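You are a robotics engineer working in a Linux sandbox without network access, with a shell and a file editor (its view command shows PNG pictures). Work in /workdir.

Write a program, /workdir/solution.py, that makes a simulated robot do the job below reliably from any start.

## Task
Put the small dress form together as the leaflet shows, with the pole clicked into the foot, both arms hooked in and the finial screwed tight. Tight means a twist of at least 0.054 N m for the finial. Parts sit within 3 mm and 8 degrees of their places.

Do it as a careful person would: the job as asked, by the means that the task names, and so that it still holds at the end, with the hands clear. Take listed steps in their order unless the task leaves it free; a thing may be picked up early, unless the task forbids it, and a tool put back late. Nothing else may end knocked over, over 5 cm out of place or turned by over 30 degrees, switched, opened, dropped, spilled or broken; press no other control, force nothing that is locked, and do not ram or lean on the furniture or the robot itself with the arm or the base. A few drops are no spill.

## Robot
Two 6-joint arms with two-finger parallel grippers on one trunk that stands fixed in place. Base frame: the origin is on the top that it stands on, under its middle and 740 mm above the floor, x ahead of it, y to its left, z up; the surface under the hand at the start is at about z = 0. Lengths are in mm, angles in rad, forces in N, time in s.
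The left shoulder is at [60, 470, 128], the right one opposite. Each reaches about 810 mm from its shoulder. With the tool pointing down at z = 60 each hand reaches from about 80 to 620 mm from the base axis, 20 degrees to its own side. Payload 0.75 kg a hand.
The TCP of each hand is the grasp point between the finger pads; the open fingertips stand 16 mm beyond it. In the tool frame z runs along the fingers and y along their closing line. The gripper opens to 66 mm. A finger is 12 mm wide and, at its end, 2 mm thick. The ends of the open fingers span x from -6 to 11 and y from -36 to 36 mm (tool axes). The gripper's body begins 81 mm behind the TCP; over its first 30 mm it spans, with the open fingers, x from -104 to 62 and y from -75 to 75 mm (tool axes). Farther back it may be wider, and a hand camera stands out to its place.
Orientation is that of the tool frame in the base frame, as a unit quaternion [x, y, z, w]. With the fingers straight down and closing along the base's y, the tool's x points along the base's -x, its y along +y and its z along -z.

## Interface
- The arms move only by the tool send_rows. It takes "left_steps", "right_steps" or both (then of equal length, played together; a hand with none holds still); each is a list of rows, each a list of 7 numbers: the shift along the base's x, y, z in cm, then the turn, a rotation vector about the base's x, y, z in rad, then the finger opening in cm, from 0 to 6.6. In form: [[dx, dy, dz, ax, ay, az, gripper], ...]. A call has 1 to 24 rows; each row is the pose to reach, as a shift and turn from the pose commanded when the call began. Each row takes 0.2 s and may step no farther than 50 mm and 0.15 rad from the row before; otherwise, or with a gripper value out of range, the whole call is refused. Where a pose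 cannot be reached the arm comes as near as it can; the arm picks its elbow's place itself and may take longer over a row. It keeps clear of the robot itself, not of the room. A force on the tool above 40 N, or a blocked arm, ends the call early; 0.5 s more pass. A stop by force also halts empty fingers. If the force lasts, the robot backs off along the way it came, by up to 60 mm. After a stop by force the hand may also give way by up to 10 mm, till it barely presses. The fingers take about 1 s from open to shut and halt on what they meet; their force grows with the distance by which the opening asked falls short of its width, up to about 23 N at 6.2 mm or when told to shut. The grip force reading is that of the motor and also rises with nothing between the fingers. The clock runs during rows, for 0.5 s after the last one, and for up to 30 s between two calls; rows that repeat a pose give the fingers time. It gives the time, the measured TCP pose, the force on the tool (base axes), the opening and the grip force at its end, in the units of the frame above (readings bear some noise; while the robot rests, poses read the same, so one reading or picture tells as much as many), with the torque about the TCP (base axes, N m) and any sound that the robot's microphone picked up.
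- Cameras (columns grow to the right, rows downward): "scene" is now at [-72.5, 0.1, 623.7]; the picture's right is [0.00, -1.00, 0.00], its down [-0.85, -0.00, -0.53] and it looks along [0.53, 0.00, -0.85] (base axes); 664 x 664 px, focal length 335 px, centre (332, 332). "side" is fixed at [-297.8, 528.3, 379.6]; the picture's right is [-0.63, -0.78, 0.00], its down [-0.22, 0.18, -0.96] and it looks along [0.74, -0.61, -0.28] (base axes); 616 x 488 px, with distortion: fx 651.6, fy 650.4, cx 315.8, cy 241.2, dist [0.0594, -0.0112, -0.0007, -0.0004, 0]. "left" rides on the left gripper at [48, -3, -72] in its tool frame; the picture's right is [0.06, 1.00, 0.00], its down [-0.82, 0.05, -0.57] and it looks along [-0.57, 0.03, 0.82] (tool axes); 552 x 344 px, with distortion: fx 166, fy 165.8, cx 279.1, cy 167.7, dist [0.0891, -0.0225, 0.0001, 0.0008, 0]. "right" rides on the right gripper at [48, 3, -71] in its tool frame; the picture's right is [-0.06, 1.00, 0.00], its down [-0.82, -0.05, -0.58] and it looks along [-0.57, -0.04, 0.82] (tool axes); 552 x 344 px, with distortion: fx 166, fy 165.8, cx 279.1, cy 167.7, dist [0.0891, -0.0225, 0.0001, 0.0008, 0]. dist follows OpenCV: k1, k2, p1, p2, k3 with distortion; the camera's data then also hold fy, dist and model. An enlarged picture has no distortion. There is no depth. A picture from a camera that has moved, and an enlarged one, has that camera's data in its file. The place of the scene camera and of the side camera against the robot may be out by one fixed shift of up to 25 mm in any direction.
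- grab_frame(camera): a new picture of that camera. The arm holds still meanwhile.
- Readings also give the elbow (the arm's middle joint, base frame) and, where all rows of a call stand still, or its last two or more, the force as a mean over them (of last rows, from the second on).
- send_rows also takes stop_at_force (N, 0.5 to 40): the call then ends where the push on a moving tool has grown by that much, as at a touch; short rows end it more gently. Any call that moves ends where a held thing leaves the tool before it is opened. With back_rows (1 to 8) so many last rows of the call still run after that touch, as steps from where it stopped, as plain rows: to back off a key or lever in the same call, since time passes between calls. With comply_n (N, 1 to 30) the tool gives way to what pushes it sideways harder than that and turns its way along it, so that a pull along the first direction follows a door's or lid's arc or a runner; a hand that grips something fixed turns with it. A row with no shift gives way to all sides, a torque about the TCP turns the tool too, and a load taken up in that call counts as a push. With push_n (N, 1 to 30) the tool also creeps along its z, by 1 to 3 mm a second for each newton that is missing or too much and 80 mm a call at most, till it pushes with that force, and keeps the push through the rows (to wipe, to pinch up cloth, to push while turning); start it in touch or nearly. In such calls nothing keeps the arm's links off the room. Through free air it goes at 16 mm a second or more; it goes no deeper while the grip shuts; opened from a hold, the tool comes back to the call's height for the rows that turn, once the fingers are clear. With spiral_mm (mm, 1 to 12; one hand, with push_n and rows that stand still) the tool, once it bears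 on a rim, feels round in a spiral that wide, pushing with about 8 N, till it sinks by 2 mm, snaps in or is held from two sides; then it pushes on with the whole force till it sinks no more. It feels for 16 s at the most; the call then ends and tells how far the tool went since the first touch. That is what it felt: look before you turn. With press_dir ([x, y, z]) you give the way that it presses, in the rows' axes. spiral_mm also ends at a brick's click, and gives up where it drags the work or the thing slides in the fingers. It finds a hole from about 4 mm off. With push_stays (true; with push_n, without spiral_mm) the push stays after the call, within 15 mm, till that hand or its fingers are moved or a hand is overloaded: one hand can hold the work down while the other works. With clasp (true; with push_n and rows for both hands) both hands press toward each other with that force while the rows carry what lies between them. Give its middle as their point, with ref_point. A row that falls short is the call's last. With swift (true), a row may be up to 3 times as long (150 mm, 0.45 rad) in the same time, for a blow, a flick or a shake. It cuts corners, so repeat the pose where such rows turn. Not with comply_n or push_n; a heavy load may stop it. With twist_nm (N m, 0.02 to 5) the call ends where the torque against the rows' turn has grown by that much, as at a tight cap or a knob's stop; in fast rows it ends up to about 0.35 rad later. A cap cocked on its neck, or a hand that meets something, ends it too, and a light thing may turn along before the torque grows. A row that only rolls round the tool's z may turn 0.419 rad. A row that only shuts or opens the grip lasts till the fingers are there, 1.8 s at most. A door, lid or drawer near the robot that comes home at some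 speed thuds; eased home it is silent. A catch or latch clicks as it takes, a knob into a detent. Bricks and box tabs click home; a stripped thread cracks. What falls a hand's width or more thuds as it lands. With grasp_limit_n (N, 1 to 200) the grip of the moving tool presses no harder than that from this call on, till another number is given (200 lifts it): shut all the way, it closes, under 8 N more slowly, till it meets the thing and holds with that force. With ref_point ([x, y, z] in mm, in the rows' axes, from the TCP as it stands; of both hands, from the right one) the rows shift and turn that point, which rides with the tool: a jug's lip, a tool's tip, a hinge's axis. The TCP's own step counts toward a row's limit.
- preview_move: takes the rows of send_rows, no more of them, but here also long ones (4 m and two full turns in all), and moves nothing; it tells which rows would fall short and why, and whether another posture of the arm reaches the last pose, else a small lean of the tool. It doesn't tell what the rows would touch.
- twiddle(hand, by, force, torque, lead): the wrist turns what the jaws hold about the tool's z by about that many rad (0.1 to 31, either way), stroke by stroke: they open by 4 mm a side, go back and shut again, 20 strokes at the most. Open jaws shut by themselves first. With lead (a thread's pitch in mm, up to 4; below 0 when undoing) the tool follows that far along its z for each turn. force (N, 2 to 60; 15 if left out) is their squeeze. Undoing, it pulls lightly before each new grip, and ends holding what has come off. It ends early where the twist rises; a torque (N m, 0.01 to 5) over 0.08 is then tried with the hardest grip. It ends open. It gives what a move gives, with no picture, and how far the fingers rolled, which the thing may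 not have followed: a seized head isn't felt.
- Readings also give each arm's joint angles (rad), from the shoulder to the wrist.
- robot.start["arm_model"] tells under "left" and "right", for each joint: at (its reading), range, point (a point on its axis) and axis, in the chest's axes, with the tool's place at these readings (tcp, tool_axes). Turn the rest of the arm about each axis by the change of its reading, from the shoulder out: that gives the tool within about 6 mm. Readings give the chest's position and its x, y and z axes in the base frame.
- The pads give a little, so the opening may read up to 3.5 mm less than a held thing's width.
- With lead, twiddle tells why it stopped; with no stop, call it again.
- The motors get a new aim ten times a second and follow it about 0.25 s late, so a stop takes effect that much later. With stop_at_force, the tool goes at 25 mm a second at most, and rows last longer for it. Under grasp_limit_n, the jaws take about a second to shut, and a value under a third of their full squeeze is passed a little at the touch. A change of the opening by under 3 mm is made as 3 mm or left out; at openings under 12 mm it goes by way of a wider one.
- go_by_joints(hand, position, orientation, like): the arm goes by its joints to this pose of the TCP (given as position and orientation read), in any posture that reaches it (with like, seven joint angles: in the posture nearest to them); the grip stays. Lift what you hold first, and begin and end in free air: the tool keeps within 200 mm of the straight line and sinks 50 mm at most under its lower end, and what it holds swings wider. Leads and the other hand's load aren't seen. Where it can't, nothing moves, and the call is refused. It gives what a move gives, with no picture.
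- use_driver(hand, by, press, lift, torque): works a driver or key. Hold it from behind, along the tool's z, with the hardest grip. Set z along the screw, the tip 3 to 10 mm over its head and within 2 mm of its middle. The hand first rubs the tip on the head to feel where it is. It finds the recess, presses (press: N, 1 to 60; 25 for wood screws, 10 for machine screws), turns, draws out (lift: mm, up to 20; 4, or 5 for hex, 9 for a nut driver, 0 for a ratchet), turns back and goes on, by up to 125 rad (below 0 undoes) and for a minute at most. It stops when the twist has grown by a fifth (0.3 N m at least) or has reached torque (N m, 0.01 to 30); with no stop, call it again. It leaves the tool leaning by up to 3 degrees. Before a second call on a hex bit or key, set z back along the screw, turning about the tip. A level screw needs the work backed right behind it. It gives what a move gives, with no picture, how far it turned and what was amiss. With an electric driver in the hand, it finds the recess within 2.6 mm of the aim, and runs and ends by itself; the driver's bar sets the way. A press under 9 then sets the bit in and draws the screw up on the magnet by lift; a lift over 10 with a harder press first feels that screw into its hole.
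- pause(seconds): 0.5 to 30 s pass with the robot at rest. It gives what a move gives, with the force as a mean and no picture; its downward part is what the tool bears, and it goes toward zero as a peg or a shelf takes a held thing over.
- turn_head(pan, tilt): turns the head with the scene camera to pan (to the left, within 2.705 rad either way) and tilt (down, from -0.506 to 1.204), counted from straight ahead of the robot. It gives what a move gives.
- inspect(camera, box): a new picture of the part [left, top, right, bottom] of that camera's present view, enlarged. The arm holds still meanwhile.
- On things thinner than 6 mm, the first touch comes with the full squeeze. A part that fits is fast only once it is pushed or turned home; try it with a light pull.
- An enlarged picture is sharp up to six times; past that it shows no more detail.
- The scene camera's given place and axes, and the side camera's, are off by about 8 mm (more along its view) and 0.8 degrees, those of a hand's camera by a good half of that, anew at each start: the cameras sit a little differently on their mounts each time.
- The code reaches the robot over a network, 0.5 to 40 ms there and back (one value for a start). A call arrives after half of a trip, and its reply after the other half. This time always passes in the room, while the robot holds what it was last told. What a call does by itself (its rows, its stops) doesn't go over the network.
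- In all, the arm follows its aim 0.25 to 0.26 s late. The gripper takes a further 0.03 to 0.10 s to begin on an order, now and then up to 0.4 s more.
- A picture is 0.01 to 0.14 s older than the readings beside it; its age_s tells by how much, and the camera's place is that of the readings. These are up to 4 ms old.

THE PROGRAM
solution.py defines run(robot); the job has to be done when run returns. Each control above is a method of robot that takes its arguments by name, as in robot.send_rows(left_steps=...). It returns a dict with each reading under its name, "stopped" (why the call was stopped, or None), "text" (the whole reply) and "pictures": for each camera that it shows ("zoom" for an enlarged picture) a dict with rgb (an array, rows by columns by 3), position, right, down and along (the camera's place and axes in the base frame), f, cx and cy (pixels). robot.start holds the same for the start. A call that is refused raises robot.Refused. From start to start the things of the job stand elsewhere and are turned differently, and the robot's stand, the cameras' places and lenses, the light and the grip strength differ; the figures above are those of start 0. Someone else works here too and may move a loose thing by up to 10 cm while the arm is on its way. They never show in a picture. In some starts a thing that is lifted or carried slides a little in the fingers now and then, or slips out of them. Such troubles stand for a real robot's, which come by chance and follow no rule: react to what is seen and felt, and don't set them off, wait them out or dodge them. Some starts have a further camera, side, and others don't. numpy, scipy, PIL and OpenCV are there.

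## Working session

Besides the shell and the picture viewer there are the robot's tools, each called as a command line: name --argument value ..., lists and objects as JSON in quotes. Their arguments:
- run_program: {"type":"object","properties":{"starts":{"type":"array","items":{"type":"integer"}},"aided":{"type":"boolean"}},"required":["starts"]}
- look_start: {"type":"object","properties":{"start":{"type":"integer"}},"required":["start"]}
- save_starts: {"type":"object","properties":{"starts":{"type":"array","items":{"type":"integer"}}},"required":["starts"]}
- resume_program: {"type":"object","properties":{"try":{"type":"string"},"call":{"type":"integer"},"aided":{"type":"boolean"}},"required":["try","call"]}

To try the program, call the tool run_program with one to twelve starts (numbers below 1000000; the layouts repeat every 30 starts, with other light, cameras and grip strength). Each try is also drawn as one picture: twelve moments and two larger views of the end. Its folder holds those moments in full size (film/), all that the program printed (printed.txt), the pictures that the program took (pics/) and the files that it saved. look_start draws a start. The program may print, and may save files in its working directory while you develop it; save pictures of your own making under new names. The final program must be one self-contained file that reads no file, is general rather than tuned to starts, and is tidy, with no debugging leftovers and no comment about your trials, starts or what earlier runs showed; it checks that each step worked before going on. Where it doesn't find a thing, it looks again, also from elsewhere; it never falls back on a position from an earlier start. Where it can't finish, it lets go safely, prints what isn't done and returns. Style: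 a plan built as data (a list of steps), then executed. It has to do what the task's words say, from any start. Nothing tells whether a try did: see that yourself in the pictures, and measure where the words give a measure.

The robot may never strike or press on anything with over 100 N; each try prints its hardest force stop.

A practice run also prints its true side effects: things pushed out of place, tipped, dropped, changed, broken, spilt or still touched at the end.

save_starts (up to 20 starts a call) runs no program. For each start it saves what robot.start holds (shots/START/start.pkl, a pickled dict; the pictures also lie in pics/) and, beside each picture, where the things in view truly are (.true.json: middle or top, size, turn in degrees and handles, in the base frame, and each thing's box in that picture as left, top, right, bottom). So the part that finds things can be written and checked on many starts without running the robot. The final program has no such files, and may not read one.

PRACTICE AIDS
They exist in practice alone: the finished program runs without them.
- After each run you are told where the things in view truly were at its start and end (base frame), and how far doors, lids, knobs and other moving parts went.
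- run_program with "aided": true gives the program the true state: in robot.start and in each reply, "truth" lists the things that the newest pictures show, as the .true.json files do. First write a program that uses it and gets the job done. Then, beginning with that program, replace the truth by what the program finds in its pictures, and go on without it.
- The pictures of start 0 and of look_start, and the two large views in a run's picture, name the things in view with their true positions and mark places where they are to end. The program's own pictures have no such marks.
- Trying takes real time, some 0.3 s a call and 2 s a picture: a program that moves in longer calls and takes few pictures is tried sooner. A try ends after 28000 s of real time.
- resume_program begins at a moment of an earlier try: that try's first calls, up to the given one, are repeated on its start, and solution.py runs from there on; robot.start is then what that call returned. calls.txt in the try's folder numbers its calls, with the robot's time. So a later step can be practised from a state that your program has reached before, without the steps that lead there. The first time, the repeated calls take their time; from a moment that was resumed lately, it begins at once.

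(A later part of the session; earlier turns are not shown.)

```bash
cd /workdir && cat src/i_find.py src/j_bench.py src/k_plan.py
```

```text
# ---------------------------------------------------------------- finding the parts

MAP_X, MAP_Y, MAP_STEP = (-440, 200), (-470, 470), 2.0
BINS = 8


def floor_under(points):
    return BOARD_TOP * over_board(points)


def rested(part, place, way=EZ):
    """The pose moved along a way till the part just lies on the board or the table."""
    for _ in range(2):
        points = apply(place, part.skin)
        place = shifted(place, way / way[2] * (floor_under(points) - points[:, 2]).max())
    return place


def tint_of(colours, board):
    red, green, blue = np.moveaxis(colours - board, -1, 0)
    return np.stack([(red + green + blue) / 3, red - green, green - blue], -1)


def map_points(z):
    x, y = np.meshgrid(np.arange(*MAP_X, MAP_STEP), np.arange(*MAP_Y, MAP_STEP), indexing="ij")
    return np.stack([x, y, np.full_like(x, z)], -1)


def odd_spots(views, hulls):
    """Middles and half widths of patches that differ from the board and the table and that no hull hides."""
    points = map_points(BOARD_TOP)
    top, seen = np.zeros(points.shape, np.float32), np.zeros(points.shape[:2], bool)
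    for view in views:
        here = view.sees(points)
        top[here], seen = sample(view.log, view.project(points))[here], seen | here
    hidden, eye = np.zeros(seen.shape, np.uint8), views[0].camera[:3, 3]
    for hull in hulls:
        shade = eye + (hull.corners - eye) * (eye[2] - BOARD_TOP) / np.maximum(eye[2] - hull.corners[:, 2:], 100)
        outline = cv2.convexHull(((shade[:, 1::-1] - points[0, 0, 1::-1]) / MAP_STEP).astype(np.int32))
        cv2.fillConvexPoly(hidden, outline, 1)
    seen &= cv2.dilate(hidden, np.ones((5, 5), np.uint8)) == 0
    coarse, odd = np.clip((top - 2.5) * 80, 0, 255), seen.copy()
    for ground, near in ((over_board(points), over_board(points, 10)), (~over_board(points), ~over_board(points, -10))):
        filled = np.where((ground & seen)[..., None], coarse, np.median(coarse[ground & seen], 0))
        odd &= ~near | (norm((coarse - cv2.medianBlur(filled.astype(np.uint8), 111)) / 80) > 0.27)
    solid = cv2.morphologyEx(odd.astype(np.uint8), cv2.MORPH_OPEN, np.ones((3, 3), np.uint8))
    solid = cv2.morphologyEx(solid, cv2.MORPH_CLOSE, np.ones((5, 5), np.uint8))
    depth = cv2.distanceTransform(np.pad(solid, 1), cv2.DIST_L2, 5)[1:-1, 1:-1] * MAP_STEP
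    sharp = norm(cv2.morphologyEx(top, cv2.MORPH_GRADIENT, np.ones((3, 3), np.uint8))) > 0.35
    sharp &= seen & (over_board(points, -6) | ~over_board(points, 10))
    spots = []
    while depth.max() > 4.5:
        at = np.unravel_index(np.argmax(depth), depth.shape)
        away = norm(points - points[at])
        if np.sum(sharp[away < depth[at] + 12]) > 12:
            spots.append((points[at], float(depth[at])))
        depth[away < max(25, 1.5 * depth[at])] = 0
    return spots


def edge_maps(view):
    """For each of a few directions, how clear an edge of that direction lies at or beside each pixel."""
    down, right = np.gradient(view.log, axis=(0, 1))
    maps = []
    for angle in np.arange(BINS) * np.pi / BINS:
        across = norm(np.cos(angle) * right + np.sin(angle) * down)
        along = norm(np.cos(angle) * down - np.sin(angle) * right)
        clear = np.clip((across - 1.5 * along) / 0.08, 0, 1).astype(np.float32)
        maps.append(cv2.GaussianBlur(cv2.dilate(clear, np.ones((3, 3), np.uint8)), (0, 0), 1.0))
    return np.array(maps)


def slide_over(view, maps, shape, place, blockers, reach):
    """Slides a shape's edges over the picture; gives the best match and the pose, on the same level, that has it."""
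    index, points, tangents, _ = seen_pieces(shape, place, view, blockers)
    if len(index) < 12:
        return 0.0, place
    some = slice(None, None, 1 + len(index) // 120)
    pixels, _, normals = view.frame(points[some], tangents[some])
    bins = np.round(np.arctan2(normals[:, 1], normals[:, 0]) / np.pi * BINS).astype(int) % BINS
    wide = int(reach * view.f / view.depth(points).mean() / 2)
    ticks = 2 * np.arange(-wide, wide + 1)
    columns, rows = (np.clip(np.round(pixels[:, k, None]).astype(int) + ticks, 0, view.size[k] - 1) for k in (0, 1))
    weights = shape.pieces[index[some], 16]
    scores = np.tensordot(weights, maps[bins[:, None, None], rows[:, :, None], columns[:, None, :]], 1) / weights.sum()
    row, column = np.unravel_index(np.argmax(scores), scores.shape)
    middle = points.mean(0)
    moved = view.on_level(view.project(middle) + (ticks[column], ticks[row]), middle[2])
    return scores.max(), shifted(place, moved - middle)


def tips_at(spot, reach):
    """The turns by which a thing near a spot may lie tipped over the rim of the board."""
    ways = [way for way in (EX, -EX, EY, -EY) if over_board(spot - reach * way) and not over_board(spot + reach * way)]
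    return [np.zeros(3)] + [np.cross(EZ, way) * angle * DEG for way in ways for angle in (11, 22, 33)]


def hunch(view, maps, part, spot, rest, tip, blockers):
    """The best match of a part that lies in a given way somewhere near a spot."""
    period = 2 * np.pi / (part.fold if abs(rest[2, 2]) > 0.5 else min(part.fold, 1))
    size = norm(np.ptp(part.skin, axis=0)[:2] if abs(rest[2, 2]) > 0.5 else np.ptp(part.skin, axis=0))
    guesses = []
    for yaw in np.arange(0, period - 1e-6, np.clip(7 / size, 2 * DEG, 15 * DEG)):
        place = pose(spot, rot(tip) @ rot(EZ * yaw)) @ rest @ pose(-part.middle)
        place = rested(part, place, unit(view.camera[:3, 3] - spot))
        guesses.append(slide_over(view, maps, part.shape, place, blockers, 18 + size / 5))
    return max(guesses, key=lambda guess: guess[0])


def fit_lying(part, guess, views, blockers, tilt, reaches=(4, 2.5, 1.5, 0.8, 0.5)):
    """Fits a part that lies on the floor, leaning from the guess by about tilt degrees."""
    way = unit(views[0].camera[:3, 3] - guess[:3, 3])
    for some in (reaches[:-2], reaches[-3:]):
        guess = rested(part, guess, way)
        fit = fit_shapes([(part.shape, guess, spread([4, 4, 0.3 + tilt / 4], [tilt, tilt, 8]))], views, blockers, some)[0]
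        guess = fit.place
    return fit


def shows_tint(part, place, view, board, blockers):
    points = seen_pieces(part.shape, place, view, blockers)[1]
    if part.tint is None or len(points) < 5:
        return True
    inner = np.array([(hull.low + hull.high) / 2 for hull in part.hulls(place)])
    inner = inner[np.argmin(norm(points[:, None] - inner), 1)]
    tint = tint_of(np.median(sample(view.log, view.project(0.7 * points + 0.3 * inner)), 0), board)
    return min(TINTS, key=lambda name: norm((tint - TINTS[name]) * (0.4, 1, 1))) == part.tint
# ---------------------------------------------------------------- what is where

class Bench:
    """The parts and the other things on the table, as last seen."""

    def __init__(self, rig):
        self.rig, self.parts = rig, kit()
        self.board_colour = None
        self.fixed = []

    def furnish(self):
        """Notes what stands about: holder, leaflet, the robot's own mast and feet, and the cloth."""
        base = self.rig.arms[0].first_base
        leaflet = Hull([(x, y, z) for x, z in ((153, 0), (355, 0), (355, 277), (240, 277)) for y in (-214, 214)])
        mast = Hull(np.vstack([ring(0, 56, 56, 8), ring(80, 56, 56, 8), ring(714, 45, 45, 8) - 162 * EX]))
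        feet = [cylinder(arm.shoulder, radius, 0, top) for arm in self.rig.arms for radius, top in ((108, 22), (72, 75))]
        self.fixed = [box((-14, 14), (-14, 14), (0, 28)).at(HOLDER), leaflet] + [h.at(base) for h in [mast] + feet]
        view = self.rig.scene_view()
        board = np.array([(x, y, BOARD_TOP) for x in range(-150, 100, 10) for y in range(-330, 330, 10)])
        self.board_colour = np.median(sample(view.log, view.project(board)), 0)
        table = np.array([(x, y, 30.0) for x in range(-300, 400, 8) for y in range(-700, 700, 8) if abs(y) > 330])
        tint = tint_of(sample(view.log, view.project(table)), self.board_colour)
        red = view.sees(table) & (tint[:, 1] > 0.3) & (tint[:, 2] < 0.05)
        for side in (1, -1):
            cloth = table[red & (side * table[:, 1] > 0)]
            if len(cloth) > 40:
                self.fixed.append(Hull(np.vstack([cloth + corner for corner in box((-20, 20), (-12, 12), (-30, 45)).corners])))

    def hulls(self, without=(), arms=()):
        parts = [part for part in self.parts.values() if part.place is not None and part not in without]
        return (self.fixed + [hull for part in parts for hull in part.hulls()]
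                + [hull for arm in arms for hull in arm_hulls(arm, arm.joints, arm.opening)])

    def move(self, part, place):
        """Notes a new pose; the parts that are fitted together shift as one."""
        shift = (apply(place, part.middle) - part.centre()) * (1, 1, 0)
        for other in self.parts.values():
            if part.fitted and other.fitted:
                other.place = shifted(other.place, shift)
        part.place = place

    def blockers(self, *parts):
        return self.hulls(parts, self.rig.arms)

    def find_pole_in_holder(self):
        part = self.parts["pole"]
        view = self.rig.scene_view(apply(HOLDER, part.skin))
        maps, blockers = edge_maps(view), self.blockers(part)
        leans = np.arange(-4, 4.1, 0.5) * DEG
        guesses = [slide_over(view, maps, part.shape, nudge(HOLDER, np.r_[0, 0, 0, a, b, 0]), blockers, 2)
                   for a in leans for b in leans[::2]]
        guess = max(guesses, key=lambda g: g[0])[1]
        fit = fit_shapes([(part.shape, guess, spread([0.7, 0.7, 0.3], 2))], [view], blockers, (2, 1.5, 0.8, 0.5))[0]
        if fit.share > 0.4:
            part.place = fit.place
        return fit

    def search(self):
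        """Looks over the whole table for the parts that have no place."""
        corners = [[(x, y, 0) for x in xs for y in ys] for xs in ((MAP_X[0], -110), (-130, MAP_X[1]))
                   for ys in ((MAP_Y[0], 10), (-10, MAP_Y[1]))]
        views = [self.rig.scene_view(np.array(some)) for some in corners]
        maps, closer = [edge_maps(view) for view in views], []
        for round_ in range(4):
            missing = [part for part in self.parts.values() if part.place is None and (round_ or part.name == "foot")]
            unusual = round_ == 3
            blockers, found = self.blockers(), []
            for spot, size in odd_spots(views, blockers) if missing else ():
                k = np.argmin([np.abs(view.project(spot) - view.size / 2).max() for view in views])
                guesses = []
                for part in {part.name: part for part in missing}.values():
                    if size < 0.2 * np.ptp(part.skin, axis=0)[:2].min() and not unusual:
                        continue
                    tips = tips_at(spot, 45 * (round_ > 1))
                    for rest, tip in product(part.rests if unusual else part.rests[:part.usual], tips):
                        score, place = hunch(views[k], maps[k], part, spot, rest, tip, blockers)
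                        if score > 0.3 and shows_tint(part, place, views[k], self.board_colour, blockers):
                            guesses.append((score, part, place))
                for score, part, place in guesses:
                    if score > (0.75 if round_ < 2 else 0.6) * max(guess[0] for guess in guesses):
                        found.append((self.verify(part, place, closer, blockers, round_ > 1), part.name))
            if DEV: DEV.append(found)  # DEV
            for fit, name in sorted(found, key=lambda f: -f[0].share * f[0].count ** 0.1):
                part = next((p for p in missing if p.name == name and p.place is None), None)
                if part and fit.share > (0.55 if unusual else 0.7) and fit.count > 18 and not self.taken(apply(fit.place, part.skin)):
                    part.place = fit.place

    def taken(self, points):
        return any(np.mean(hull.distance(points) < 2) > 0.15 for hull in self.hulls())

    def verify(self, part, guess, closer, blockers, leaning):
        """Fits a guess in an enlarged picture."""
        points = apply(guess, part.skin)
        view = next((view for view in closer if view.sees(points, 25).all()), None)
        if view is None:
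            view = self.rig.scene_view(np.vstack([points - 12, points + 12]))
            closer.append(view)
        tilt = 6 if leaning else 3 if part.name == "padded arm" else 0.3
        turns = (0, 1) if part.name == "neck block" else (0,)
        return max((fit_lying(part, guess @ upright((0, 0, 0), k * np.pi / 2), [view], blockers, tilt) for k in turns),
                   key=lambda fit: fit.share)
# ---------------------------------------------------------------- choosing grips

STANDOFF = 50.0


def opening_for(width):
    return min(OPEN, width + 12)


class Stop:
    """A pose of a part that a hand comes to along its fingers, and that the part enters or leaves straight up."""

    def __init__(self, place, rise, kind, cost=0.0):
        self.place, self.rise, self.kind, self.cost = place, rise, kind, cost

    def empty_way(self, grips, count):
        tools = (self.place @ grips)[..., None, :, :]
        return tools @ np.array([pose(-EZ * back) for back in np.linspace(STANDOFF, 0, count)])

    def loaded_way(self, grips, count):
        tools = (self.place @ grips)[..., None, :, :]
        return np.array([pose(EZ * height) for height in np.linspace(0, self.rise, count)]) @ tools


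class Leg:
    """One carry: an arm takes a part with a grip and brings it to a stop."""

    def __init__(self, arm, grip, width, stop):
        self.arm, self.grip, self.width, self.stop = arm, grip, width, stop


def strain(arm, tools):
    """How awkward each run of tool poses is for an arm; infinite where it cannot follow them."""
    joints = arm.readings_for(tools)
    freedom = arm.freedom(joints).min(-1)
    smooth = np.abs(np.diff(joints, axis=-2)).max((-1, -2)) < 0.9
    return np.where(smooth & (freedom > 0.08), 4 * np.maximum(0, 0.55 - freedom), np.inf)


def poor_sight(tools):
    """Hands see a joint best from the side and with their camera beneath."""
    lean = np.arccos(np.clip(-tools[..., 2, 2], -1, 1))
    return 1.5 * (tools[..., 2, 0] > 0) + ((lean - 48 * DEG) / (20 * DEG)) ** 2 + np.abs(tools[..., 0, 2])


class Planner:
    """Finds how a part gets from where it is to a goal: directly, by way of the board, or from hand to hand."""

    def __init__(self, bench, part, goals, failed=()):
        self.bench, self.part, self.goals, self.arms = bench, part, goals, bench.rig.arms
        self.grips, self.widths, self.costs = part.grips()
        for grip in failed:
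            self.costs = self.costs + 2 * (np.abs(self.grips[:, :3, 2] - grip[:3, 2]).max(1) < 0.2)
        self.hulls, self.rooms, self.fits = bench.hulls([part]), {}, {}
        self.start = Stop(part.place, 45.0, "lying")

    def effort(self, arm, stop, index):
        """The cost of each of these grips at a stop, obstacles aside."""
        grips = self.grips[index]
        tools = np.concatenate([stop.empty_way(grips, 2), stop.loaded_way(grips, 3)[:, 1:]], 1)
        cost = strain(arm, tools)
        if stop.kind == "goal":
            return cost + self.costs[index] / 2 + stop.cost + poor_sight(tools[:, 1])
        return np.where(tools[:, 1, 2, 2] < -0.45, cost + self.costs[index] / 2, np.inf)

    def suits(self, k):
        """Whether the hand can come to a grip and close without fouling the part itself."""
        if k not in self.fits:
            hulls, width = self.part.shape.hulls, self.widths[k]
            way = Stop(np.eye(4), 0, "air").empty_way(self.grips[k], 6)
            self.fits[k] = (Space(None, hulls, width + 4, floor=False).hand_room(way[-1], 2).min() > 0
                            and Space(None, hulls, opening_for(width), floor=False).hand_room(way, 2).min() > 1
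                            and min(hull.at(way[-1]).distance(self.part.skin).min() for hull in PALM) > 6)
        return self.fits[k]

    def tightness(self, arm, stop, k):
        """The cost of the obstacles near a grip at a stop; infinite where the arm would touch them."""
        if (arm, stop, k) not in self.rooms:
            grip, width, room = self.grips[k], self.widths[k], -1
            ways = ((opening_for(width), stop.empty_way(grip, 1 + 4)[::-1]),
                    (width, stop.loaded_way(grip, 2 + int(stop.rise / 20))))
            if Space(arm, self.hulls, ways[0][0]).hand_room(ways[0][1][0], 1)[0] > 0.5 and self.suits(k):
                room = min(Space(arm, self.hulls, opening).clearance(arm.readings_for(way), 8).min()
                           for opening, way in ways)
            self.rooms[arm, stop, k] = 5 / (room + 0.5) if room > 0.5 else np.inf
        return self.rooms[arm, stop, k]

    def ranked(self, stop_lists, among=None, wanted=8):
        """The best (cost, arm, grip, stops) that work at all stops of one of the lists."""
        options = []
        for arm, stops in product(self.arms, stop_lists):
            index = np.arange(len(self.grips)) if among is None else np.unique([k for _, a, k, _ in among if a is arm]).astype(int)
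            cost = np.zeros(len(index))
            for stop in stops:
                if len(index):
                    cost = cost + self.effort(arm, stop, index)
                    index, cost = index[np.isfinite(cost)], cost[np.isfinite(cost)]
            options += [(c, arm, k, stops) for c, k in zip(cost, index)]
        best = []
        for cost, arm, k, stops in sorted(options, key=lambda option: option[0])[:2500]:
            if len(best) >= wanted and cost > best[wanted // 8][0] - 0.6 * len(stops):
                break
            for stop in stops:
                cost += self.tightness(arm, stop, k) if np.isfinite(cost) else 0
            if np.isfinite(cost):
                best = sorted(best + [(cost, arm, k, stops)], key=lambda option: option[0])
        return best

    def leg(self, option):
        _, arm, k, stops = option
        return Leg(arm, self.grips[k], self.widths[k], stops[-1])

    def hands_apart(self, giver, taker):
        """The room between two hands while one comes to its grip and the other leaves its own."""
        least = 12.0
        for still, moving in ((giver, taker), (taker, giver)):
            hulls = hand_hulls(self.grips[still], self.widths[still])
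            way = Stop(np.eye(4), 0, "air").empty_way(self.grips[moving], 4)
            space = Space(None, hulls, opening_for(self.widths[moving]), floor=False)
            least = min(least, space.hand_room(way, least).min()) if least > 4 else least
        return least

    def meeting(self, giver, taker):
        """The cost and the stop of the best place in the air for one hand to pass the part to the other."""
        turns = Rotation.random(1200, random_state=1).as_matrix()
        spots = apply(self.arms[0].first_base, list(product((190, 260), (-150, 0, 150), (250, 330))))
        places = np.array([pose(spot, turn) for spot in spots for turn in turns]) @ pose(-self.part.middle)
        sight = unit(places[:, :3, 3] - self.bench.rig.scene_camera[:3, 3])
        cost, ways = 0, []
        for _, arm, k, _ in (giver, taker):
            ways.append(places[:, None] @ Stop(np.eye(4), 0, "air").empty_way(self.grips[k], 3))
            joints = arm.readings_for(ways[-1][:, -1])
            cost = cost + strain(arm, ways[-1]) + 0.1 * norm(joints[:, [3, 5]])
            cost = cost + 2 * np.maximum(0, np.sum(ways[-1][:, -1, :3, 2] * sight, 1))
        for n in np.argsort(cost)[:40]:
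            room = 20.0 if np.isfinite(cost[n]) else 0
            for (_, arm, k, _), way, (_, other, j, _), beside in zip((giver, taker), ways, (taker, giver), ways[::-1]):
                if room > 15:
                    links = arm_hulls(other, other.readings_for(beside[n, -1]), self.widths[j])[-2:]
                    space = Space(arm, self.hulls + links, OPEN, apply(inv(self.grips[k]), self.part.skin))
                    room = space.clearance(arm.readings_for(way[n]), room).min()
            if room > 15:
                return cost[n], Stop(places[n], 0, "air")
        return np.inf, None

    def by_hand(self, givers, takers):
        pairs = sorted(((g, t) for g in givers for t in takers if g[1] is not t[1]), key=lambda p: p[0][0] + p[1][0])
        pairs = [(g, t) for g, t in pairs if self.grips[g[2], :3, 2] @ self.grips[t[2], :3, 2] < 0.3]
        rated = []
        for giver, taker in pairs[::1 + len(pairs) // 600]:
            room = self.hands_apart(giver[2], taker[2])
            if room > 4:
                rated.append((giver[0] + taker[0] + 12 / room, giver, taker))
        plans = []
        for cost, giver, taker in sorted(rated, key=lambda r: r[0])[:24:3]:
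            more, stop = self.meeting(giver, taker) if len(plans) < 3 else (np.inf, None)
            if stop:
                plans.append((cost + more, [self.leg((*giver[:3], [stop])), self.leg(taker)]))
        return plans

    def free_stops(self):
        """Places on the board, clear of other things, where the part could lie as it does now."""
        level = min(self.part.rests, key=lambda rest: norm(rest[2, :3] - self.part.place[2, :3]))
        reach = norm((apply(level, self.part.skin - self.part.middle))[:, :2]).max()
        spots = np.array(list(product(range(-140, 100, 35), range(-280, 281, 40), [BOARD_TOP + 15])), float)
        room = np.min([hull.distance(spots + EZ * up) for hull in self.hulls for up in (0, 80)], 0) - reach
        spots = spots[(room > 22) & over_board(spots, -reach - 4)]
        yaws = np.arange(0, 2 * np.pi, np.pi / 4)
        return [Stop(rested(self.part, upright(spot, yaw) @ level @ pose(-self.part.middle)), 45.0, "lying")
                for spot in spots[::1 + len(spots) // 24] for yaw in yaws]

    def by_board(self, givers, takers, stops):
        plans = []
        onward = self.ranked([(stop, goal) for stop in stops for goal in self.goals], takers, 200)
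        for stop in list({option[3][0]: None for option in onward})[:12]:
            first = self.ranked([(self.start, stop)], givers)
            if first:
                plans.append((first[0][0] + next(o[0] for o in onward if o[3][0] is stop), [self.leg(first[0])]))
        return plans

    def legs(self):
        """The carries that come next; where they end on the board, the part has to be planned for anew."""
        plans = [(option[0] - 3, [self.leg(option)]) for option in self.ranked([(self.start, g) for g in self.goals])[:1]]
        if not plans or plans[0][0] > 4:
            givers = self.ranked([(self.start,)], wanted=120)
            takers = self.ranked([(goal,) for goal in self.goals], wanted=120)
            stops = self.free_stops()
            plans += self.by_board(givers, takers, stops) + self.by_hand(givers, takers)
            if not plans:
                middle = apply(self.arms[0].first_base, (250, 0, 0))
                stops = sorted(stops, key=lambda stop: norm(apply(stop.place, self.part.middle) - middle))[:32]
                plans = [(o[0], [self.leg(o)]) for o in self.ranked([(self.start, stop) for stop in stops], givers)]
        if not plans:
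            raise Trouble(f"no grip brings the {self.part.name} to its place")
        self.cost = min(p[0] for p in plans)  # DEV
        return min(plans, key=lambda plan: plan[0])[1]
```

```bash
cd /workdir && cat src/l_work.py src/m_build.py; cat lib.py devc.py exp9.py exp6.py t_multi.py t_plan.py
```

```text
# ---------------------------------------------------------------- basic skills

class Moved(Trouble):
    """A part is not where it was thought to be."""

    def __init__(self, message, part):
        super().__init__(message)
        self.part = part


class Worker:
    """Getting ready, getting about, and taking and letting go of parts."""

    def __init__(self, robot):
        self.rig = Rig(robot)
        self.bench = Bench(self.rig)
        self.parts, self.arms = self.bench.parts, self.rig.arms
        self.homes = {arm: arm.readings_for(aimed((230, arm.sign * 400, 330), 0, 0)) for arm in self.arms}

    def space(self, arm):
        load = apply(arm.held, arm.load.skin) if arm.load else None
        opening = arm.opening if arm.load else max(arm.opening, arm.grip)
        return Space(arm, self.bench.hulls([arm.load], [self.rig.other(arm)]), opening, load)

    def go(self, arm, joints, margin=18):
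        self.rig.follow(arm, self.space(arm).route(arm.joints, joints, margin))

    def park(self, *arms):
        for arm in arms:
            if travel(arm.joints, self.homes[arm]) > 0.1:
                self.go(arm, self.homes[arm])

    def clear_view(self):
        """Takes both hands up and out of the way, and finds the board."""
        for arm in self.arms:
            self.rig.follow(arm, [arm.joints, arm.joints - 0.25 * np.eye(6)[1], self.homes[arm]])
            self.rig.anchor(arm)
        self.rig.note(self.rig.robot.turn_head(pan=0.0, tilt=1.0))
        self.rig.place_scene_camera()
        self.bench.furnish()

    def survey(self):
        self.bench.find_pole_in_holder()
        self.bench.search()

    def calibrate(self, arm):
        """Shows the hand camera the grid from postures that differ as much as they can."""
        spots = [(x, arm.sign * y, BOARD_TOP) for x in (-90, -20, 50) for y in (60, 150, 240)]
        stances = [(way, lean, roll) for way in range(0, 360, 45) for lean in (0, 35) for roll in (0, 60, -60)]
        tools = np.array([backed(aimed(spot, *np.multiply(stance, DEG)), 175) for spot in spots for stance in stances])
        joints = arm.readings_for(tools)
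        joints = joints[(arm.freedom(joints) > 0.3) & (np.abs(joints[:, [3, 5]]).max(1) < 2)]
        joints = joints[self.space(arm).clearance(joints, 45) >= 45]
        landmarks = [part for part in self.parts.values() if part.place is not None]
        tried = []
        while len(arm.sightings) < 7 and len(tried) < 12:
            if arm.sightings:
                score = np.min([norm((joints - done) * (2, 2, 2, 1, 1.5, 0.6)) for done in tried], 0)
            else:
                tool = arm.world(joints)[0]
                score = -100 * tool[:, 2, 2] - norm(tool[:, :2, 3] - (-40, arm.sign * 150))
                score -= sum((200 * (travel(joints, done) < 0.3) for done in tried), 0)
            tried.append(joints[np.argmax(score)])
            self.go(arm, tried[-1], 40 if len(arm.sightings) < 3 else 25)
            ok = self.rig.sight_grid(arm, landmarks)
            log("sight", arm.side, ok, arm.doubt(self.homes[arm], "tool")[:3])  # DEV
        if len(arm.sightings) < 4:
            raise Trouble(f"the {arm.side} hand camera does not find the grid")
        self.park(arm)

    def views(self, arm, points, scene=True):
        """Enlarged pictures of some points from a hand and from the head, and how far each camera may be off."""
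        views = [self.rig.hand_view(arm, points)] + [self.rig.scene_view(points) for _ in range(scene)]
        return views, np.array([1.2, 0.3])[:len(views)]

    def spot(self, arm, part, scene):
        """Fits a part that the hand is about to take; gives its pose as that hand sees it."""
        giver = self.holder(part)
        points = apply(part.place, part.skin)
        views, slack = self.views(arm, np.vstack([points - 8, points + 8]), scene)
        sigma = spread(2, 3) if giver else spread([2, 2, 1], [2, 2, 4])
        sigma = sigma if scene else spread([1, 1, 0.3], 1)
        blockers = self.bench.blockers(part)
        fit = fit_shapes([(part.shape, part.place, sigma)], views, blockers, slack=slack)[0]
        log("spot", part.name, round(fit.share, 2), gap(fit.place, part.place) / spread(1, 1), fit.shifts[0])  # DEV
        show(views, [(part, fit)], blockers)  # DEV
        if fit.share < 0.45:
            raise Moved(f"the {part.name} is not where it was", part)
        part.place = fit.place
        if giver:
            giver.held = inv(giver.tool()) @ part.place
        return shifted(fit.place, fit.shifts[0])

    def holder(self, part):
        return next((arm for arm in self.arms if arm.load is part), None)

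    def take(self, part, leg):
        """Takes a part from where it lies or from the other hand."""
        arm, rig, giver = leg.arm, self.rig, self.holder(part)
        arm.grip = opening_for(leg.width)
        self.go(arm, arm.readings_for(backed(part.place @ leg.grip, STANDOFF)))
        tool = self.spot(arm, part, True) @ leg.grip
        rig.settle(arm, backed(tool, STANDOFF), 2.0, 2)
        rig.glide(arm, backed(tool, 22))
        rig.settle(arm, backed(tool, 22), 1.5, 3)
        rig.glide(arm, tool, 4)
        seen = self.spot(arm, part, False)
        left = rig.settle(arm, seen @ leg.grip, 1.2, 4)
        opening = rig.jaws(arm, 0)
        log("take", part.name, "left", round(left, 1), "opening", opening, leg.width)  # DEV
        if not 0.75 * leg.width - 3 < opening < leg.width + 4:
            raise Moved(f"the fingers did not get the {part.name}", part)
        held = inv(arm.tool()) @ seen
        if part.name == "pole":
            centre, closing = apply(held, leg.grip[:3, 3]), held[:3, :3] @ leg.grip[:3, 1]
            held = pose(centre, rot(np.cross(closing, EY))) @ pose(-centre) @ held
        if giver:
            self.let_go(giver)
        arm.load, arm.held = part, shifted(held, -EY * apply(held, leg.grip[:3, 3])[1])
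        if giver:
            self.park(giver)
        else:
            rig.glide(arm, shifted(arm.tool(), 45 * EZ), 5)
        self.regard(arm)

    def regard(self, arm, base=None, near=None, wide=True):
        """Measures how the hand holds its load and, near some points, where the base for it stands."""
        part, tool = arm.load, arm.tool()
        points = apply(part.place, part.skin)
        views, slack = self.views(arm, np.vstack([points - 8, points + 8]) if near is None else near)
        blockers = self.bench.blockers(part, base)

        def fitted(slip, reaches):
            bodies = [(part.shape, nudge(tool, slip) @ arm.held, part.doubt(2.5))]
            bodies += [(base.shape, base.place, base.doubt(2, standing=True))] if base else []
            return fit_shapes(bodies, views, blockers, reaches, slack)

        fits = fitted(np.zeros(6), (4, 2.5, 1.5, 0.8, 0.5)[0 if wide else 1:])
        for swings, slides in (((-6, -3, 3, 6), (0,)), ((-18, -13, -9, -5, 0, 5, 9, 13, 18), (0, -6, 6, -12))):
            if fits[0].share < (0.85 if wide and len(slides) == 1 else 0.6):
                slips = [np.r_[slide * EZ, swing * DEG * tool[:3, 1]] for swing in swings for slide in slides]
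                others = [fitted(slip, (4, 2.5, 1.5, 0.8, 0.5)) for slip in slips]
                fits = max([fits] + others, key=lambda some: some[0].share + 0.04 * (some is fits))
        for thing, fit in zip((part, base), fits):  # DEV
            log("regard", thing.name, round(fit.share, 2), gap(fit.place, thing.place) / spread(1, 1), fit.shifts[0])  # DEV
        show(views, list(zip((part, base), fits)), blockers)  # DEV
        if fits[0].share < 0.4:
            raise Moved(f"the {part.name} is not in the hand as it was", part)
        part.place, arm.held = fits[0].place, inv(tool) @ fits[0].place
        if base:
            if fits[1].share < 0.4:
                raise Moved(f"the {base.name} is not where it was", base)
            self.bench.move(base, fits[1].place)

    def let_go(self, arm):
        arm.load = None
        self.rig.jaws(arm, opening_for(arm.opening))
        self.rig.glide(arm, backed(arm.tool(), STANDOFF), 5)

    def sink(self, arm, place, goal, step, lag, steer=0.0):
        """Lowers the load in steps to a height over a pose, or till it lags too far; gives the height it has then.

        Steer is the share of the sideways error that each step makes up for.
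        """
        height = reached = arm.load.place[2, 3] - place[2, 3]
        bias = np.zeros(6)
        while reached > goal and reached - height < lag:
            height = max(height - step, min(height - 3, goal - 5))
            stopped = self.rig.glide(arm, nudge(place, bias + np.r_[height * EZ, 0, 0, 0]) @ inv(arm.held), 4, learn=False)
            miss = gap(place, arm.load.place)
            bias, reached = bias + steer * miss * (1, 1, 0, 1, 1, 1), -miss[2]
            log("sink", round(height), -miss / spread(1, 1), arm.force, stopped or "")  # DEV
            if stopped:
                break
        return reached

    def ease(self, arm):
        """Takes the pressure off the load."""
        self.rig.drive(arm, [arm.joints], learn=False)

    def put_down(self, leg):
        arm, place = leg.arm, leg.stop.place
        self.go(arm, arm.readings_for(shifted(place, 35 * EZ) @ inv(arm.held)))
        self.regard(arm)
        self.rig.settle(arm, shifted(place, 15 * EZ) @ inv(arm.held), 1.5, 3)
        self.sink(arm, place, 0.5, 6, 7)
        self.ease(arm)
        part = arm.load
        self.let_go(arm)
        self.spot(arm, part, True)

    def fetch(self, part, goals):
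        """Gets a part into a hand in a way that suits one of the goals; gives the last leg."""
        for _ in range(3):
            legs = Planner(self.bench, part, goals).legs()
            log("plan", part.name, [(l.arm.side, l.stop.kind, l.width, (l.stop.place @ l.grip)[:3, 2].round(2).tolist()) for l in legs])  # DEV
            for leg in legs:
                if not self.rig.other(leg.arm).load:
                    self.park(self.rig.other(leg.arm))
                self.take(part, leg)
                if leg.stop.kind == "goal":
                    return leg
                if leg.stop.kind == "air":
                    self.go(leg.arm, leg.arm.readings_for(leg.stop.place @ leg.grip))
                else:
                    self.put_down(leg)
        raise Trouble(f"the {part.name} could not be brought into a good grip")
# ---------------------------------------------------------------- putting the form together

SOCKET_FLOOR = 15.0
STACK = ("stem", "hip", "waist", "chest", "shoulder", "neck", "plate", "finial")


class Builder(Worker):
    """The steps of the leaflet."""

    def seats(self, key):
        """The poses in which a part of the stack sits right on the pole."""
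        foot, part = self.parts["foot"], self.parts[key]
        height = foot.place[2, 3] + SOCKET_TOP + sum(self.parts[k].height for k in STACK[:STACK.index(key)])
        yaw = np.pi / 2 + wrap(yaw_of(foot.place), np.pi / 2)
        return [upright((*self.parts["pole"].centre()[:2], height), yaw) @ turn for turn in part.turns()]

    def line_up(self, arm, base, seat, height, nose, wide):
        """Brings the nose (a point) of the load to a height over its seat (a pose in the frame of base)."""
        for round_ in range(4):
            tip = apply(shifted(base.place @ seat, height * EZ), nose)
            self.regard(arm, base, tip + box((-32, 32), (-32, 32), (-30, 45)).corners, wide and not round_)
            place = shifted(base.place @ seat, height * EZ)
            miss = apply(place, nose) - apply(arm.load.place, nose)
            if norm(miss * (1, 1, 0.2)) < 1.0 and norm(gap(place, arm.load.place)[3:]) < 1.2 * DEG:
                break
            aim = shifted(place, EZ * (4 if wide and norm(miss[:2]) > 3 else 0))
            left = self.rig.settle(arm, aim @ inv(arm.held), 0.6, 6, apply(arm.held, nose), (1, 1, 0.15))
            log("line up", round_, miss, left)  # DEV

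    def join(self, leg, base, mouth, narrows, nose=np.zeros(3)):
        """Lowers the load to its seat; it meets base at the height mouth, and fits closely from narrows on."""
        arm, random = leg.arm, np.random.default_rng(0)
        seat = inv(base.place) @ leg.stop.place
        self.go(arm, arm.readings_for(shifted(leg.stop.place, (mouth + 16) * EZ) @ inv(arm.held)))
        hover = mouth + 6
        for attempt in range(10):
            self.line_up(arm, base, seat, hover, nose, hover > mouth)
            aside = np.r_[random.normal(0, 0.1 * min(attempt, 6), 2), 0]
            height = self.sink(arm, shifted(base.place @ seat, aside), narrows - 5, 3, 11, 0.3)
            if height < narrows - 4:
                for _ in range(3):
                    if height > 3:
                        self.ease(arm)
                        height = self.sink(arm, base.place @ seat, 2, 12 if height < 30 else 20, 13)
                if height < 7:
                    return
            hover = (narrows if height < mouth - 6 else mouth) + 6
            self.ease(arm)
            self.rig.glide(arm, shifted(arm.tool(), (hover + 1 - height) * EZ), 4)
        raise Trouble(f"the {arm.load.name} does not go in")

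    def confirm(self, arm, part, seat):
        """Looks whether a part that was let go sits at its seat."""
        points = apply(seat, part.skin)
        views, slack = self.views(arm, np.vstack([points - 10, points + 10]))
        blockers = self.bench.blockers(part)
        fit = fit_shapes([(part.shape, seat, spread([1, 1, 2], [1, 1, 3]))], views, blockers, slack=slack)[0]
        miss = gap(fit.place, seat)
        log("confirm", part.name, round(fit.share, 2), miss / spread(1, 1))  # DEV
        show(views, [(part, fit)], blockers)  # DEV
        if fit.share < 0.45 or norm(miss[:3]) > 2.5 or norm(miss[3:]) > 7 * DEG:
            raise Moved(f"the {part.name} does not sit right", part)
        part.place, part.fitted = upright((*fit.place[:2, 3], seat[2, 3]), yaw_of(fit.place)), True

    def set_pole(self):
        pole, foot = self.parts["pole"], self.parts["foot"]
        foot.fitted = True
        depth = SOCKET_TOP - SOCKET_FLOOR - 1
        seats = [foot.place @ pose((SOCKET_FLOOR + 1) * EZ) @ turn for turn in pole.turns()]
        leg = self.fetch(pole, [Stop(seat, depth + 15, "goal") for seat in seats])
        arm = leg.arm
        self.join(leg, foot, depth, depth)
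        self.rig.heard = ""
        for force in (14, 20, 25, 30):
            if "snap" not in self.rig.heard:
                self.rig.press(arm, force, comply_n=2)
        self.rig.anchor(arm)
        log("anchored", arm.force, arm.tool()[:3, 3])  # DEV
        self.let_go(arm)
        if "snap" not in self.rig.heard:
            raise Moved("the pole did not click", pole)
        self.confirm(arm, pole, foot.place @ pose(SOCKET_FLOOR * EZ))

    def thread(self, key):
        """Slides a block down the pole."""
        part, pole = self.parts[key], self.parts["pole"]
        seats = self.seats(key)
        mouth = pole.place[2, 3] + POLE_LENGTH - seats[0][2, 3]
        leg = self.fetch(part, [Stop(seat, mouth + 10, "goal") for seat in seats])
        self.join(leg, pole, mouth, mouth - STUD_LENGTH)
        self.ease(leg.arm)
        self.let_go(leg.arm)
        self.confirm(leg.arm, part, min(self.seats(key), key=lambda seat: norm(gap(seat, leg.stop.place)[3:])))

    def hook(self, key):
        """Hooks a padded arm into a free hole of the shoulder block."""
        part, shoulder = self.parts[key], self.parts["shoulder"]
        seats = [shoulder.place @ turn @ pose((-ARM_HOLE, 0, shoulder.height)) for turn in shoulder.turns()]
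        hooked = [p.place for p in self.parts.values() if p.fitted and p.name == part.name]
        seats = [seat for seat in seats if all(norm(gap(seat, place)[:3]) > 20 for place in hooked)]
        leg = self.fetch(part, [Stop(seat, PEG_LENGTH + 12, "goal") for seat in seats])
        seat = inv(shoulder.place) @ leg.stop.place
        self.join(leg, shoulder, PEG_LENGTH, PEG_LENGTH, -PEG_LENGTH * EZ)
        self.ease(leg.arm)
        self.let_go(leg.arm)
        self.confirm(leg.arm, part, shoulder.place @ seat)
import glob,pickle,sys,time; sys.path.insert(0,"/workdir")
for _f in sorted(glob.glob('/workdir/src/*.py')): exec(compile(open(_f).read(),_f,'exec'))
from PIL import Image
from mont import mont
np.set_printoptions(precision=2,suppress=True,linewidth=200)
def campose(p):
    R=np.array([p['right'],p['down'],p['along']]).T; u,_,vt=np.linalg.svd(R); return pose(p['position'],u@vt)
def pinhole(p): return p
def dots(view,pts,col=(0,255,0),im=None,S=2):
    if im is None: im=cv2.resize(view.rgb.astype(np.uint8),None,fx=S,fy=S,interpolation=cv2.INTER_CUBIC)
    pts=np.asarray(pts)
    if len(pts)==0: return im
    uv=view.project(pts)[view.depth(pts)>5] if pts.shape[1]==3 else pts
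    for u in uv[view.inside(uv)]: cv2.circle(im,tuple(np.round(((u+.5)*S-.5)*16).astype(int).tolist()),16,col,-1,cv2.LINE_AA,4)
    return im
def overlay(view,shape,place,blockers=(),im=None,S=2,col=(0,255,0)):
    return dots(view,seen_pieces(shape,place,view,blockers)[1],col,im,S)
def crop(view,im,pts,S=2,pad=25,size=400):
    uv=(view.project(pts)+.5)*S; lo=uv.min(0)-pad;hi=uv.max(0)+pad;c=(lo+hi)/2;h=(hi-lo).max()/2
    return Image.fromarray(im).crop(tuple(int(x) for x in(*(c-h),*(c+h)))).resize((size,size),Image.LANCZOS)
DEV=[]
T0=time.process_time()
def log(*a): print(*[np.round(x,1).tolist() if isinstance(x,np.ndarray) else round(float(x),2) if isinstance(x,float) else x for x in a],flush=True)
NSHOW=[0]; DUMP=[]
def show(views,fits,blockers):
    ims=[]
    for k,v in enumerate(views):
        im=None
        for (p,f),col in zip(fits,((0,255,0),(255,0,255),(0,255,255))): im=overlay(v,p.shape,shifted(f.place,f.shifts[k]),blockers,im,1,col)
        ims.append(Image.fromarray(im))
    if DUMP: pickle.dump((NSHOW[0]+1,[(cv2.imencode('.png',v.rgb.astype(np.uint8))[1],v.f,v.centre,v.camera) for v in views],[(p.name,f.place,f.shifts,f.share) for p,f in fits],[h.corners for h in blockers]),open('fits.pkl','ab'))
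    NSHOW[0]+=1; mont(ims,'fit%03d.jpg'%NSHOW[0],len(ims),1)
    print('[f%d]'%NSHOW[0],end='')
# dev helpers on top of lib (exec after lib)
from rec import *
def truth_place(t,foot):
    return np.array(t['centre'])-foot
def foot_of(robot): return np.array([t for t in robot.start['truth'] if 'foot' in t['name']][0]['centre'])*(1,1,0)
def park(rig):
    for arm in rig.arms:
        u=arm.joints.copy(); u[1]-=.25
        rig.follow(arm,[arm.joints,u,arm.readings_for(aimed((230,arm.sign*400,330),0,0))]); rig.anchor(arm); arm.park=arm.joints
    rig.note(rig.robot.turn_head(pan=0.0,tilt=1.0)); rig.place_scene_camera()
def check(bench,truth,foot):
    out=[]
    for k,p in bench.parts.items():
        T=[t for t in truth if p.name in t['name']]
        if p.place is None: out.append(k+' MISSING'); continue
        if not T: out.append(k+' ?'); continue
        t=min(T,key=lambda t:norm(t['centre']-foot-p.centre())); e=p.centre()-(t['centre']-foot)
        dy=wrap(yaw_of(p.place)-t['yaw']*DEG,2*np.pi/p.fold)/DEG if k!='finial' and 'arm' not in k else 0
        dt=lean_of(p.place)/DEG-t['tilt']
        if norm(e)>1.6 or abs(dy)>2 or abs(dt)>3: out.append('%s %s yaw %.0f tilt %.0f/%d'%(k,e.round(1),dy,lean_of(p.place)/DEG,t['tilt']))
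    return out
def pack(v): return dict(rgb=v.rgb.astype(np.uint8),f=v.f,cx=v.centre[0]+.5,cy=v.centre[1]+.5),v.camera
def save_state(w,name):
    """everything the worker knows, to go on from with resume_program"""
    r=w.rig.robot; w.rig.robot=None
    st=dict(arms=[{k:v for k,v in a.__dict__.items() if k!='load'} for a in w.arms],loads=[next((k for k,p in w.parts.items() if p is a.load),None) for a in w.arms],
      places={k:(p.place,p.fitted) for k,p in w.parts.items()},cam=w.rig.scene_camera,fixed=[h.corners for h in w.bench.fixed],colour=w.bench.board_colour,plain=w.rig.plain,
      homes=[w.homes[a] for a in w.arms],start={k:v for k,v in r.start.items()},call=r.n)
    w.rig.robot=r; pickle.dump(st,open(name+'.state','wb')); log('STATE',name,'call',r.n)
def load_state(robot,f,cls=None):
    st=pickle.load(open('/workdir/runs/'+f+'.state','rb')); robot.start=st['start']; robot.n=st.get('call',0); w=(cls or Builder)(robot)
    for a,d,l,h in zip(w.arms,st['arms'],st['loads'],st['homes']): a.__dict__.update(d); a.load=w.parts.get(l); w.homes[a]=h
    for k,p in w.parts.items(): p.place,p.fitted=st['places'][k]
    w.rig.scene_camera=st['cam']; w.bench.fixed=[Hull(c) for c in st['fixed']]; w.bench.board_colour=st['colour']; w.rig.plain=st['plain']
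    return w

def tr(robot,foot,*names): return [(t['name'][:8],(np.array(t['centre'])-foot).tolist(),t['tilt'],t['yaw']) for t in robot.last.get('truth',[]) if any(n in t['name'] for n in names)]
def resume(robot,f):
    now=robot.start; robot=Recorder(robot); w=load_state(robot,f); w.rig.note(now); return robot,w
def load_fits(d):
    f=open('/workdir/runs/'+d+'/fits.pkl','rb'); out={}
    while True:
        try: n,vs,fs,bl=pickle.load(f)
        except EOFError: return out
        out[n]=(vs,fs,bl)
def unpack(rec):
    vs,fs,bl=rec; return [View(dict(rgb=cv2.imdecode(b,1),f=f,cx=c[0]+.5,cy=c[1]+.5),cam) for b,f,c,cam in vs],fs,[Hull(c) for c in bl]
exec(open('/workdir/lib.py').read()); exec(open('/workdir/devc.py').read()); DUMP.append(1)
def run(robot):
    robot,w=resume(robot,'023_start0/chest'); foot=np.array((380,-40,0))
    for k in STACK[4:5]:
        w.thread(k); log(tr(robot,foot,k,'foot')); save_state(w,k)
    for k in ('first arm','second arm'):
        w.hook(k); log(tr(robot,foot,'padded','foot')); save_state(w,k[:3])
    for k in STACK[5:7]:
        w.thread(k); log(tr(robot,foot,k,'foot')); save_state(w,k)
exec(open('/workdir/lib.py').read()); exec(open('/workdir/devc.py').read())
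def run(robot):
    if not isinstance(robot,Replay): robot=Recorder(robot)
    w=Worker(robot); w.clear_view(); w.survey(); foot=foot_of(robot)
    log(check(w.bench,robot.start['truth'],foot))
    for a in w.arms: w.calibrate(a)
    save_state(w,'ready')
    P=w.parts; pole=P['pole']; ft=P['foot']
    goals=[Stop(ft.place@pose(17*EZ)@u,36,'goal') for u in pole.turns()]
    for g in goals: g.cost=0
    leg=Planner(w.bench,pole,goals).legs()[0]; arm=leg.arm
    w.take(pole,leg)
    seat=inv(ft.place)@leg.stop.place
    tgt=lambda h: shifted(ft.place@seat,h*EZ)@inv(arm.held)
    w.go(arm,arm.readings_for(tgt(45)))
    near=apply(ft.place,box((-25,25),(-25,25),(20,110)).corners)
    for h in (36,32,31):
        w.regard(arm,ft,near); log('settle',w.rig.settle(arm,tgt(h),.4,5),gap(tgt(h),arm.tool())/spread(1,1))
    w.regard(arm,ft,near); log(gap(tgt(31),arm.tool())/spread(1,1))
    save_state(w,'hover')
    for h in list(range(29,19,-2))+list(range(16,-25,-4)):
        w.rig.drive(arm,[arm.readings_for(tgt(h))],learn=False)
        log(h,gap(arm.tool(),tgt(h))/spread(1,1),arm.force,[ (np.array(t['centre'])-foot).tolist()+[t['tilt']] for t in robot.last.get('truth',[]) if t['name'] in('square pole','dress form foot')])
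    print(robot.last['text'])
    w.regard(arm,ft,near)
exec(open('/workdir/lib.py').read()); exec(open('/workdir/devc.py').read())
_c=cuts; CUT=[];pos=[0]
def cuts2(l):
    if pos[0]>=len(CUT): CUT.append(_c(l))
    pos[0]+=1; return CUT[pos[0]-1]
def multi(make,p0,name,runs,psig=1.5,reaches=(2.5,1.5,1,.7,.5,.4,.4),most=30):
    global cuts
    K=kit(); data=[]
    for d in runs:
        for n,rec in load_fits(d).items():
            if any(f[0]==name for f in rec[1]) and len(data)<most:
                views,fs,bl=unpack(rec); f=[f for f in fs if f[0]==name][0]
                for g in fs:
                    if g is not f: bl+= [p for p in K.values() if p.name==g[0]][0].hulls(g[1])
                data.append([views,f[1].copy(),f[2].copy(),bl,f[1]])
    CUT.clear(); cuts=cuts2; p=np.array(p0,float); n=len(p)
    def mk(p): pos[0]=0; return make(p)
    for reach in reaches:
        s=mk(p); ds=[(mk(p+.01*e).pieces[:,:3]-s.pieces[:,:3])/.01 for e in np.eye(n)]
        N=n+sum(6+d[2].size for d in data); R=[];m=[];sg=[]; o=n; sig=[np.ones(n)*psig]; off=[p-p0]
        for views,place,sh,bl,prior in data:
            for k,v in enumerate(views):
                idx,pts,tg,dk=seen_pieces(s,shifted(place,sh[k]),v,bl)
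                if len(idx)<3: continue
                sc=v.f/v.depth(pts).mean(); nr,ms,st=find_edges(v,pts,tg,dk,max(1.5,reach*sc)); g=st>.012
                sl=v.slopes(pts[g],nr[g]); row=np.zeros((g.sum(),N))
                row[:,o:o+6]=np.c_[sl,np.cross(pts[g]-place[:3,3],sl)]
                for j in range(n): row[:,j]=np.sum(sl*(ds[j][idx[g]]@place[:3,:3].T),1)
                row[:,o+6+3*k:o+9+3*k]=sl
                R.append(row);m.append(ms[g]);sg.append(np.hypot(.35,.1*sc*max(1,reach))*np.sqrt(1+.03/st[g])/np.sqrt(s.pieces[idx[g],16]))
            sig+=[spread(1.5,3),np.repeat([1.5,.3][:len(views)],3)]; off+=[gap(place,prior),sh.ravel()]; o+=6+sh.size
        inf=np.diag(np.concatenate(sig)**-2.); R=np.vstack(R);m=np.concatenate(m);sg=np.concatenate(sg)
        st,H=solve_step(R,m,sg,np.concatenate(off),inf); p=p+st[:n]; o=n
        for d in data: d[1]=nudge(d[1],st[o:o+6]); d[2]=d[2]+st[o+6:o+6+d[2].size].reshape(-1,3); o+=6+d[2].size
    s=mk(p); cuts=_c
    print(name,len(data),'fits, inliers %.2f'%np.mean(np.abs(m-R@st)<1.5*sg)); print(' p ',p); print(' sd',np.sqrt(np.diag(np.linalg.inv(H+inf)))[:n])
    return p,s,data
def blk(rings,band=None,holes=((0,9.6),)):
    s=Shape().loft(rings)
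    if band: s.band(rings,*band)
    for x,w in holes: s.hole(x,rings[-1][0],w)
    return s
def parm(p):
    limb=[(p[0],p[1],p[1]),(p[2],p[3],p[3]),(-29,p[4],p[4]),(p[5],p[6],p[6]),(7.5,p[7],p[7])]; be=pose(-EX*p[8])
    s=Shape().loft(limb,24,be,rims=(.5,0)).band(limb,p[9],p[10],24,be); r=p[11];h=p[12]
    s.loft([(0,.3,.3),(.3*r,.72*r,.72*r),(r,r,r),(h-r,r,r),(h-.3*r,.72*r,.72*r),(h,.3,.3)],16,pose(EX*p[13]),(0,0),(p[14],p[15]))
    return s.loft([(p[16],p[17],p[17]),(p[18],p[19],p[19]),(0,p[19],p[19])],4,rims=(0,0))
if __name__=='__main__':
    p,s,data=multi(parm,[-103,3.7,-99,6.7,9.3,3,9.5,5.3,24.4,-90,-86,3,8,-11,17,6,-16,2,-15,3],'padded arm',['024_start0'])
    ims=[]
    for views,place,sh,bl,_ in data:
        for k,v in enumerate(views):
            pl=shifted(place,sh[k]); pts=apply(pl,box((-36,12),(-10,10),(-18,10)).corners)
            if v.sees(pts).mean()<.9 or len(seen_pieces(s,pl,v,bl)[0])<70: continue
            ims.append(crop(v,overlay(v,s,pl,bl,None,1,(255,0,0)),pts,1,5,300))
    mont(ims[::2][:8],'m1.png',4,1)
    multi(lambda p:blk([(0,p[0],p[1]),(p[2],p[3],p[4]),(p[8],p[5],p[6])],None,[(0,9.6),(p[7],p[9]),(-p[7],p[9])]),[40,28,16,44,23,43,16,31,27,6.6],'shoulder block',['024_start0'])
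    multi(lambda p:blk([(0,p[0],p[1]),(p[4],p[2],p[3])]),[16.5,15.5,12,12,22],'neck block',['024_start0'])
    multi(lambda p:blk([(0,p[0],p[0]),(p[1],p[2],p[2])]),[13.5,9,13.5],'neck plate',['024_start0'])
src=open('t_find.py').read(); exec(src[:src.index('ims=[]')])
from truth import truth
def world_of(st):
    """bench from truth"""
    T=truth(st); foot=np.array([t for t in T if 'foot' in t['name']][0]['centre'])*(1,1,0)
    rig=FakeRig('runs/015_start7')
    for a in rig.arms: a.first_base=pose(-foot); a.joints=a.readings_for(aimed(np.array((230,a.sign*400,330))-foot,0,0))
    b=Bench(rig); b.furnish(); b.fixed=b.fixed[:7]; rig.scene_camera=pose(np.array((-72,0,624))-foot)
    for k,p in b.parts.items():
        if 'arm' in k:
            p.place=pose((-112,-50,18.7),np.c_[-EX,-EZ,-EY]) if k=='second arm' else pose((98,50,18.7),np.c_[EX,-EZ,EY]); continue
        t=[t for t in T if p.name in t['name']]
        if not t: p.place=None; continue
        t=t[0]; p.place=upright(np.array(t['centre'])-foot,t['yaw']*DEG)@pose(-p.middle)
    return b
def desc(l,part):
    out=''
    for T in (part.place@l.grip,l.stop.place@l.grip):
        d=T[:3,2]; out+=' %4.0f/%2.0f%s'%(np.arctan2(d[1],d[0])/DEG,np.arccos(-d[2])/DEG,'^' if T[2,0]>0 else '_')
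    part.place=l.stop.place
    return l.arm.side[0]+out+' '+l.stop.kind+' w%d %s'%(l.width,l.grip[:3,3].round().astype(int))
if __name__=='__main__':
  for st in map(int,sys.argv[2:]):
    b=world_of(st); P=b.parts; print('start',st,-b.rig.arms[0].first_base[:2,3]); z=54
    for k in ('pole','stem','hip','waist','chest','shoulder','first arm','second arm','neck','plate'):
        p=P[k]; t=time.time()
        if p.place is None: z+=p.height; continue
        if k=='pole': goals=[Stop(upright((0,0,26),np.pi/2)@u,45,'goal') for u in p.turns()]
        elif 'arm' in k: goals=[Stop(upright((0,s*31,z),-s*np.pi/2),25,'goal') for s in (1,-1) if not(k=='second arm' and P['first arm'].place[1,3]*s>0)]
        else: goals=[Stop(upright((0,0,z),np.pi/2)@u,262-z,'goal') for u in p.turns()]; z+=p.height
        out=[];cost=None
        try:
            for _ in range(3):
                pl=Planner(b,p,goals); L=pl.legs(); out+=[desc(l,p) for l in L]; cost=pl.cost if cost is None else cost
                if L[-1].stop.kind=='goal': break
        except Trouble as e: out.append('NONE'); p.place=goals[0].place
        if sys.argv[1]=='all' or len(out)>1 or cost is None or cost>2: print('  %-10s %.0fs c%.1f'%(k,time.time()-t,cost or 0),' | '.join(out),flush=True)
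```

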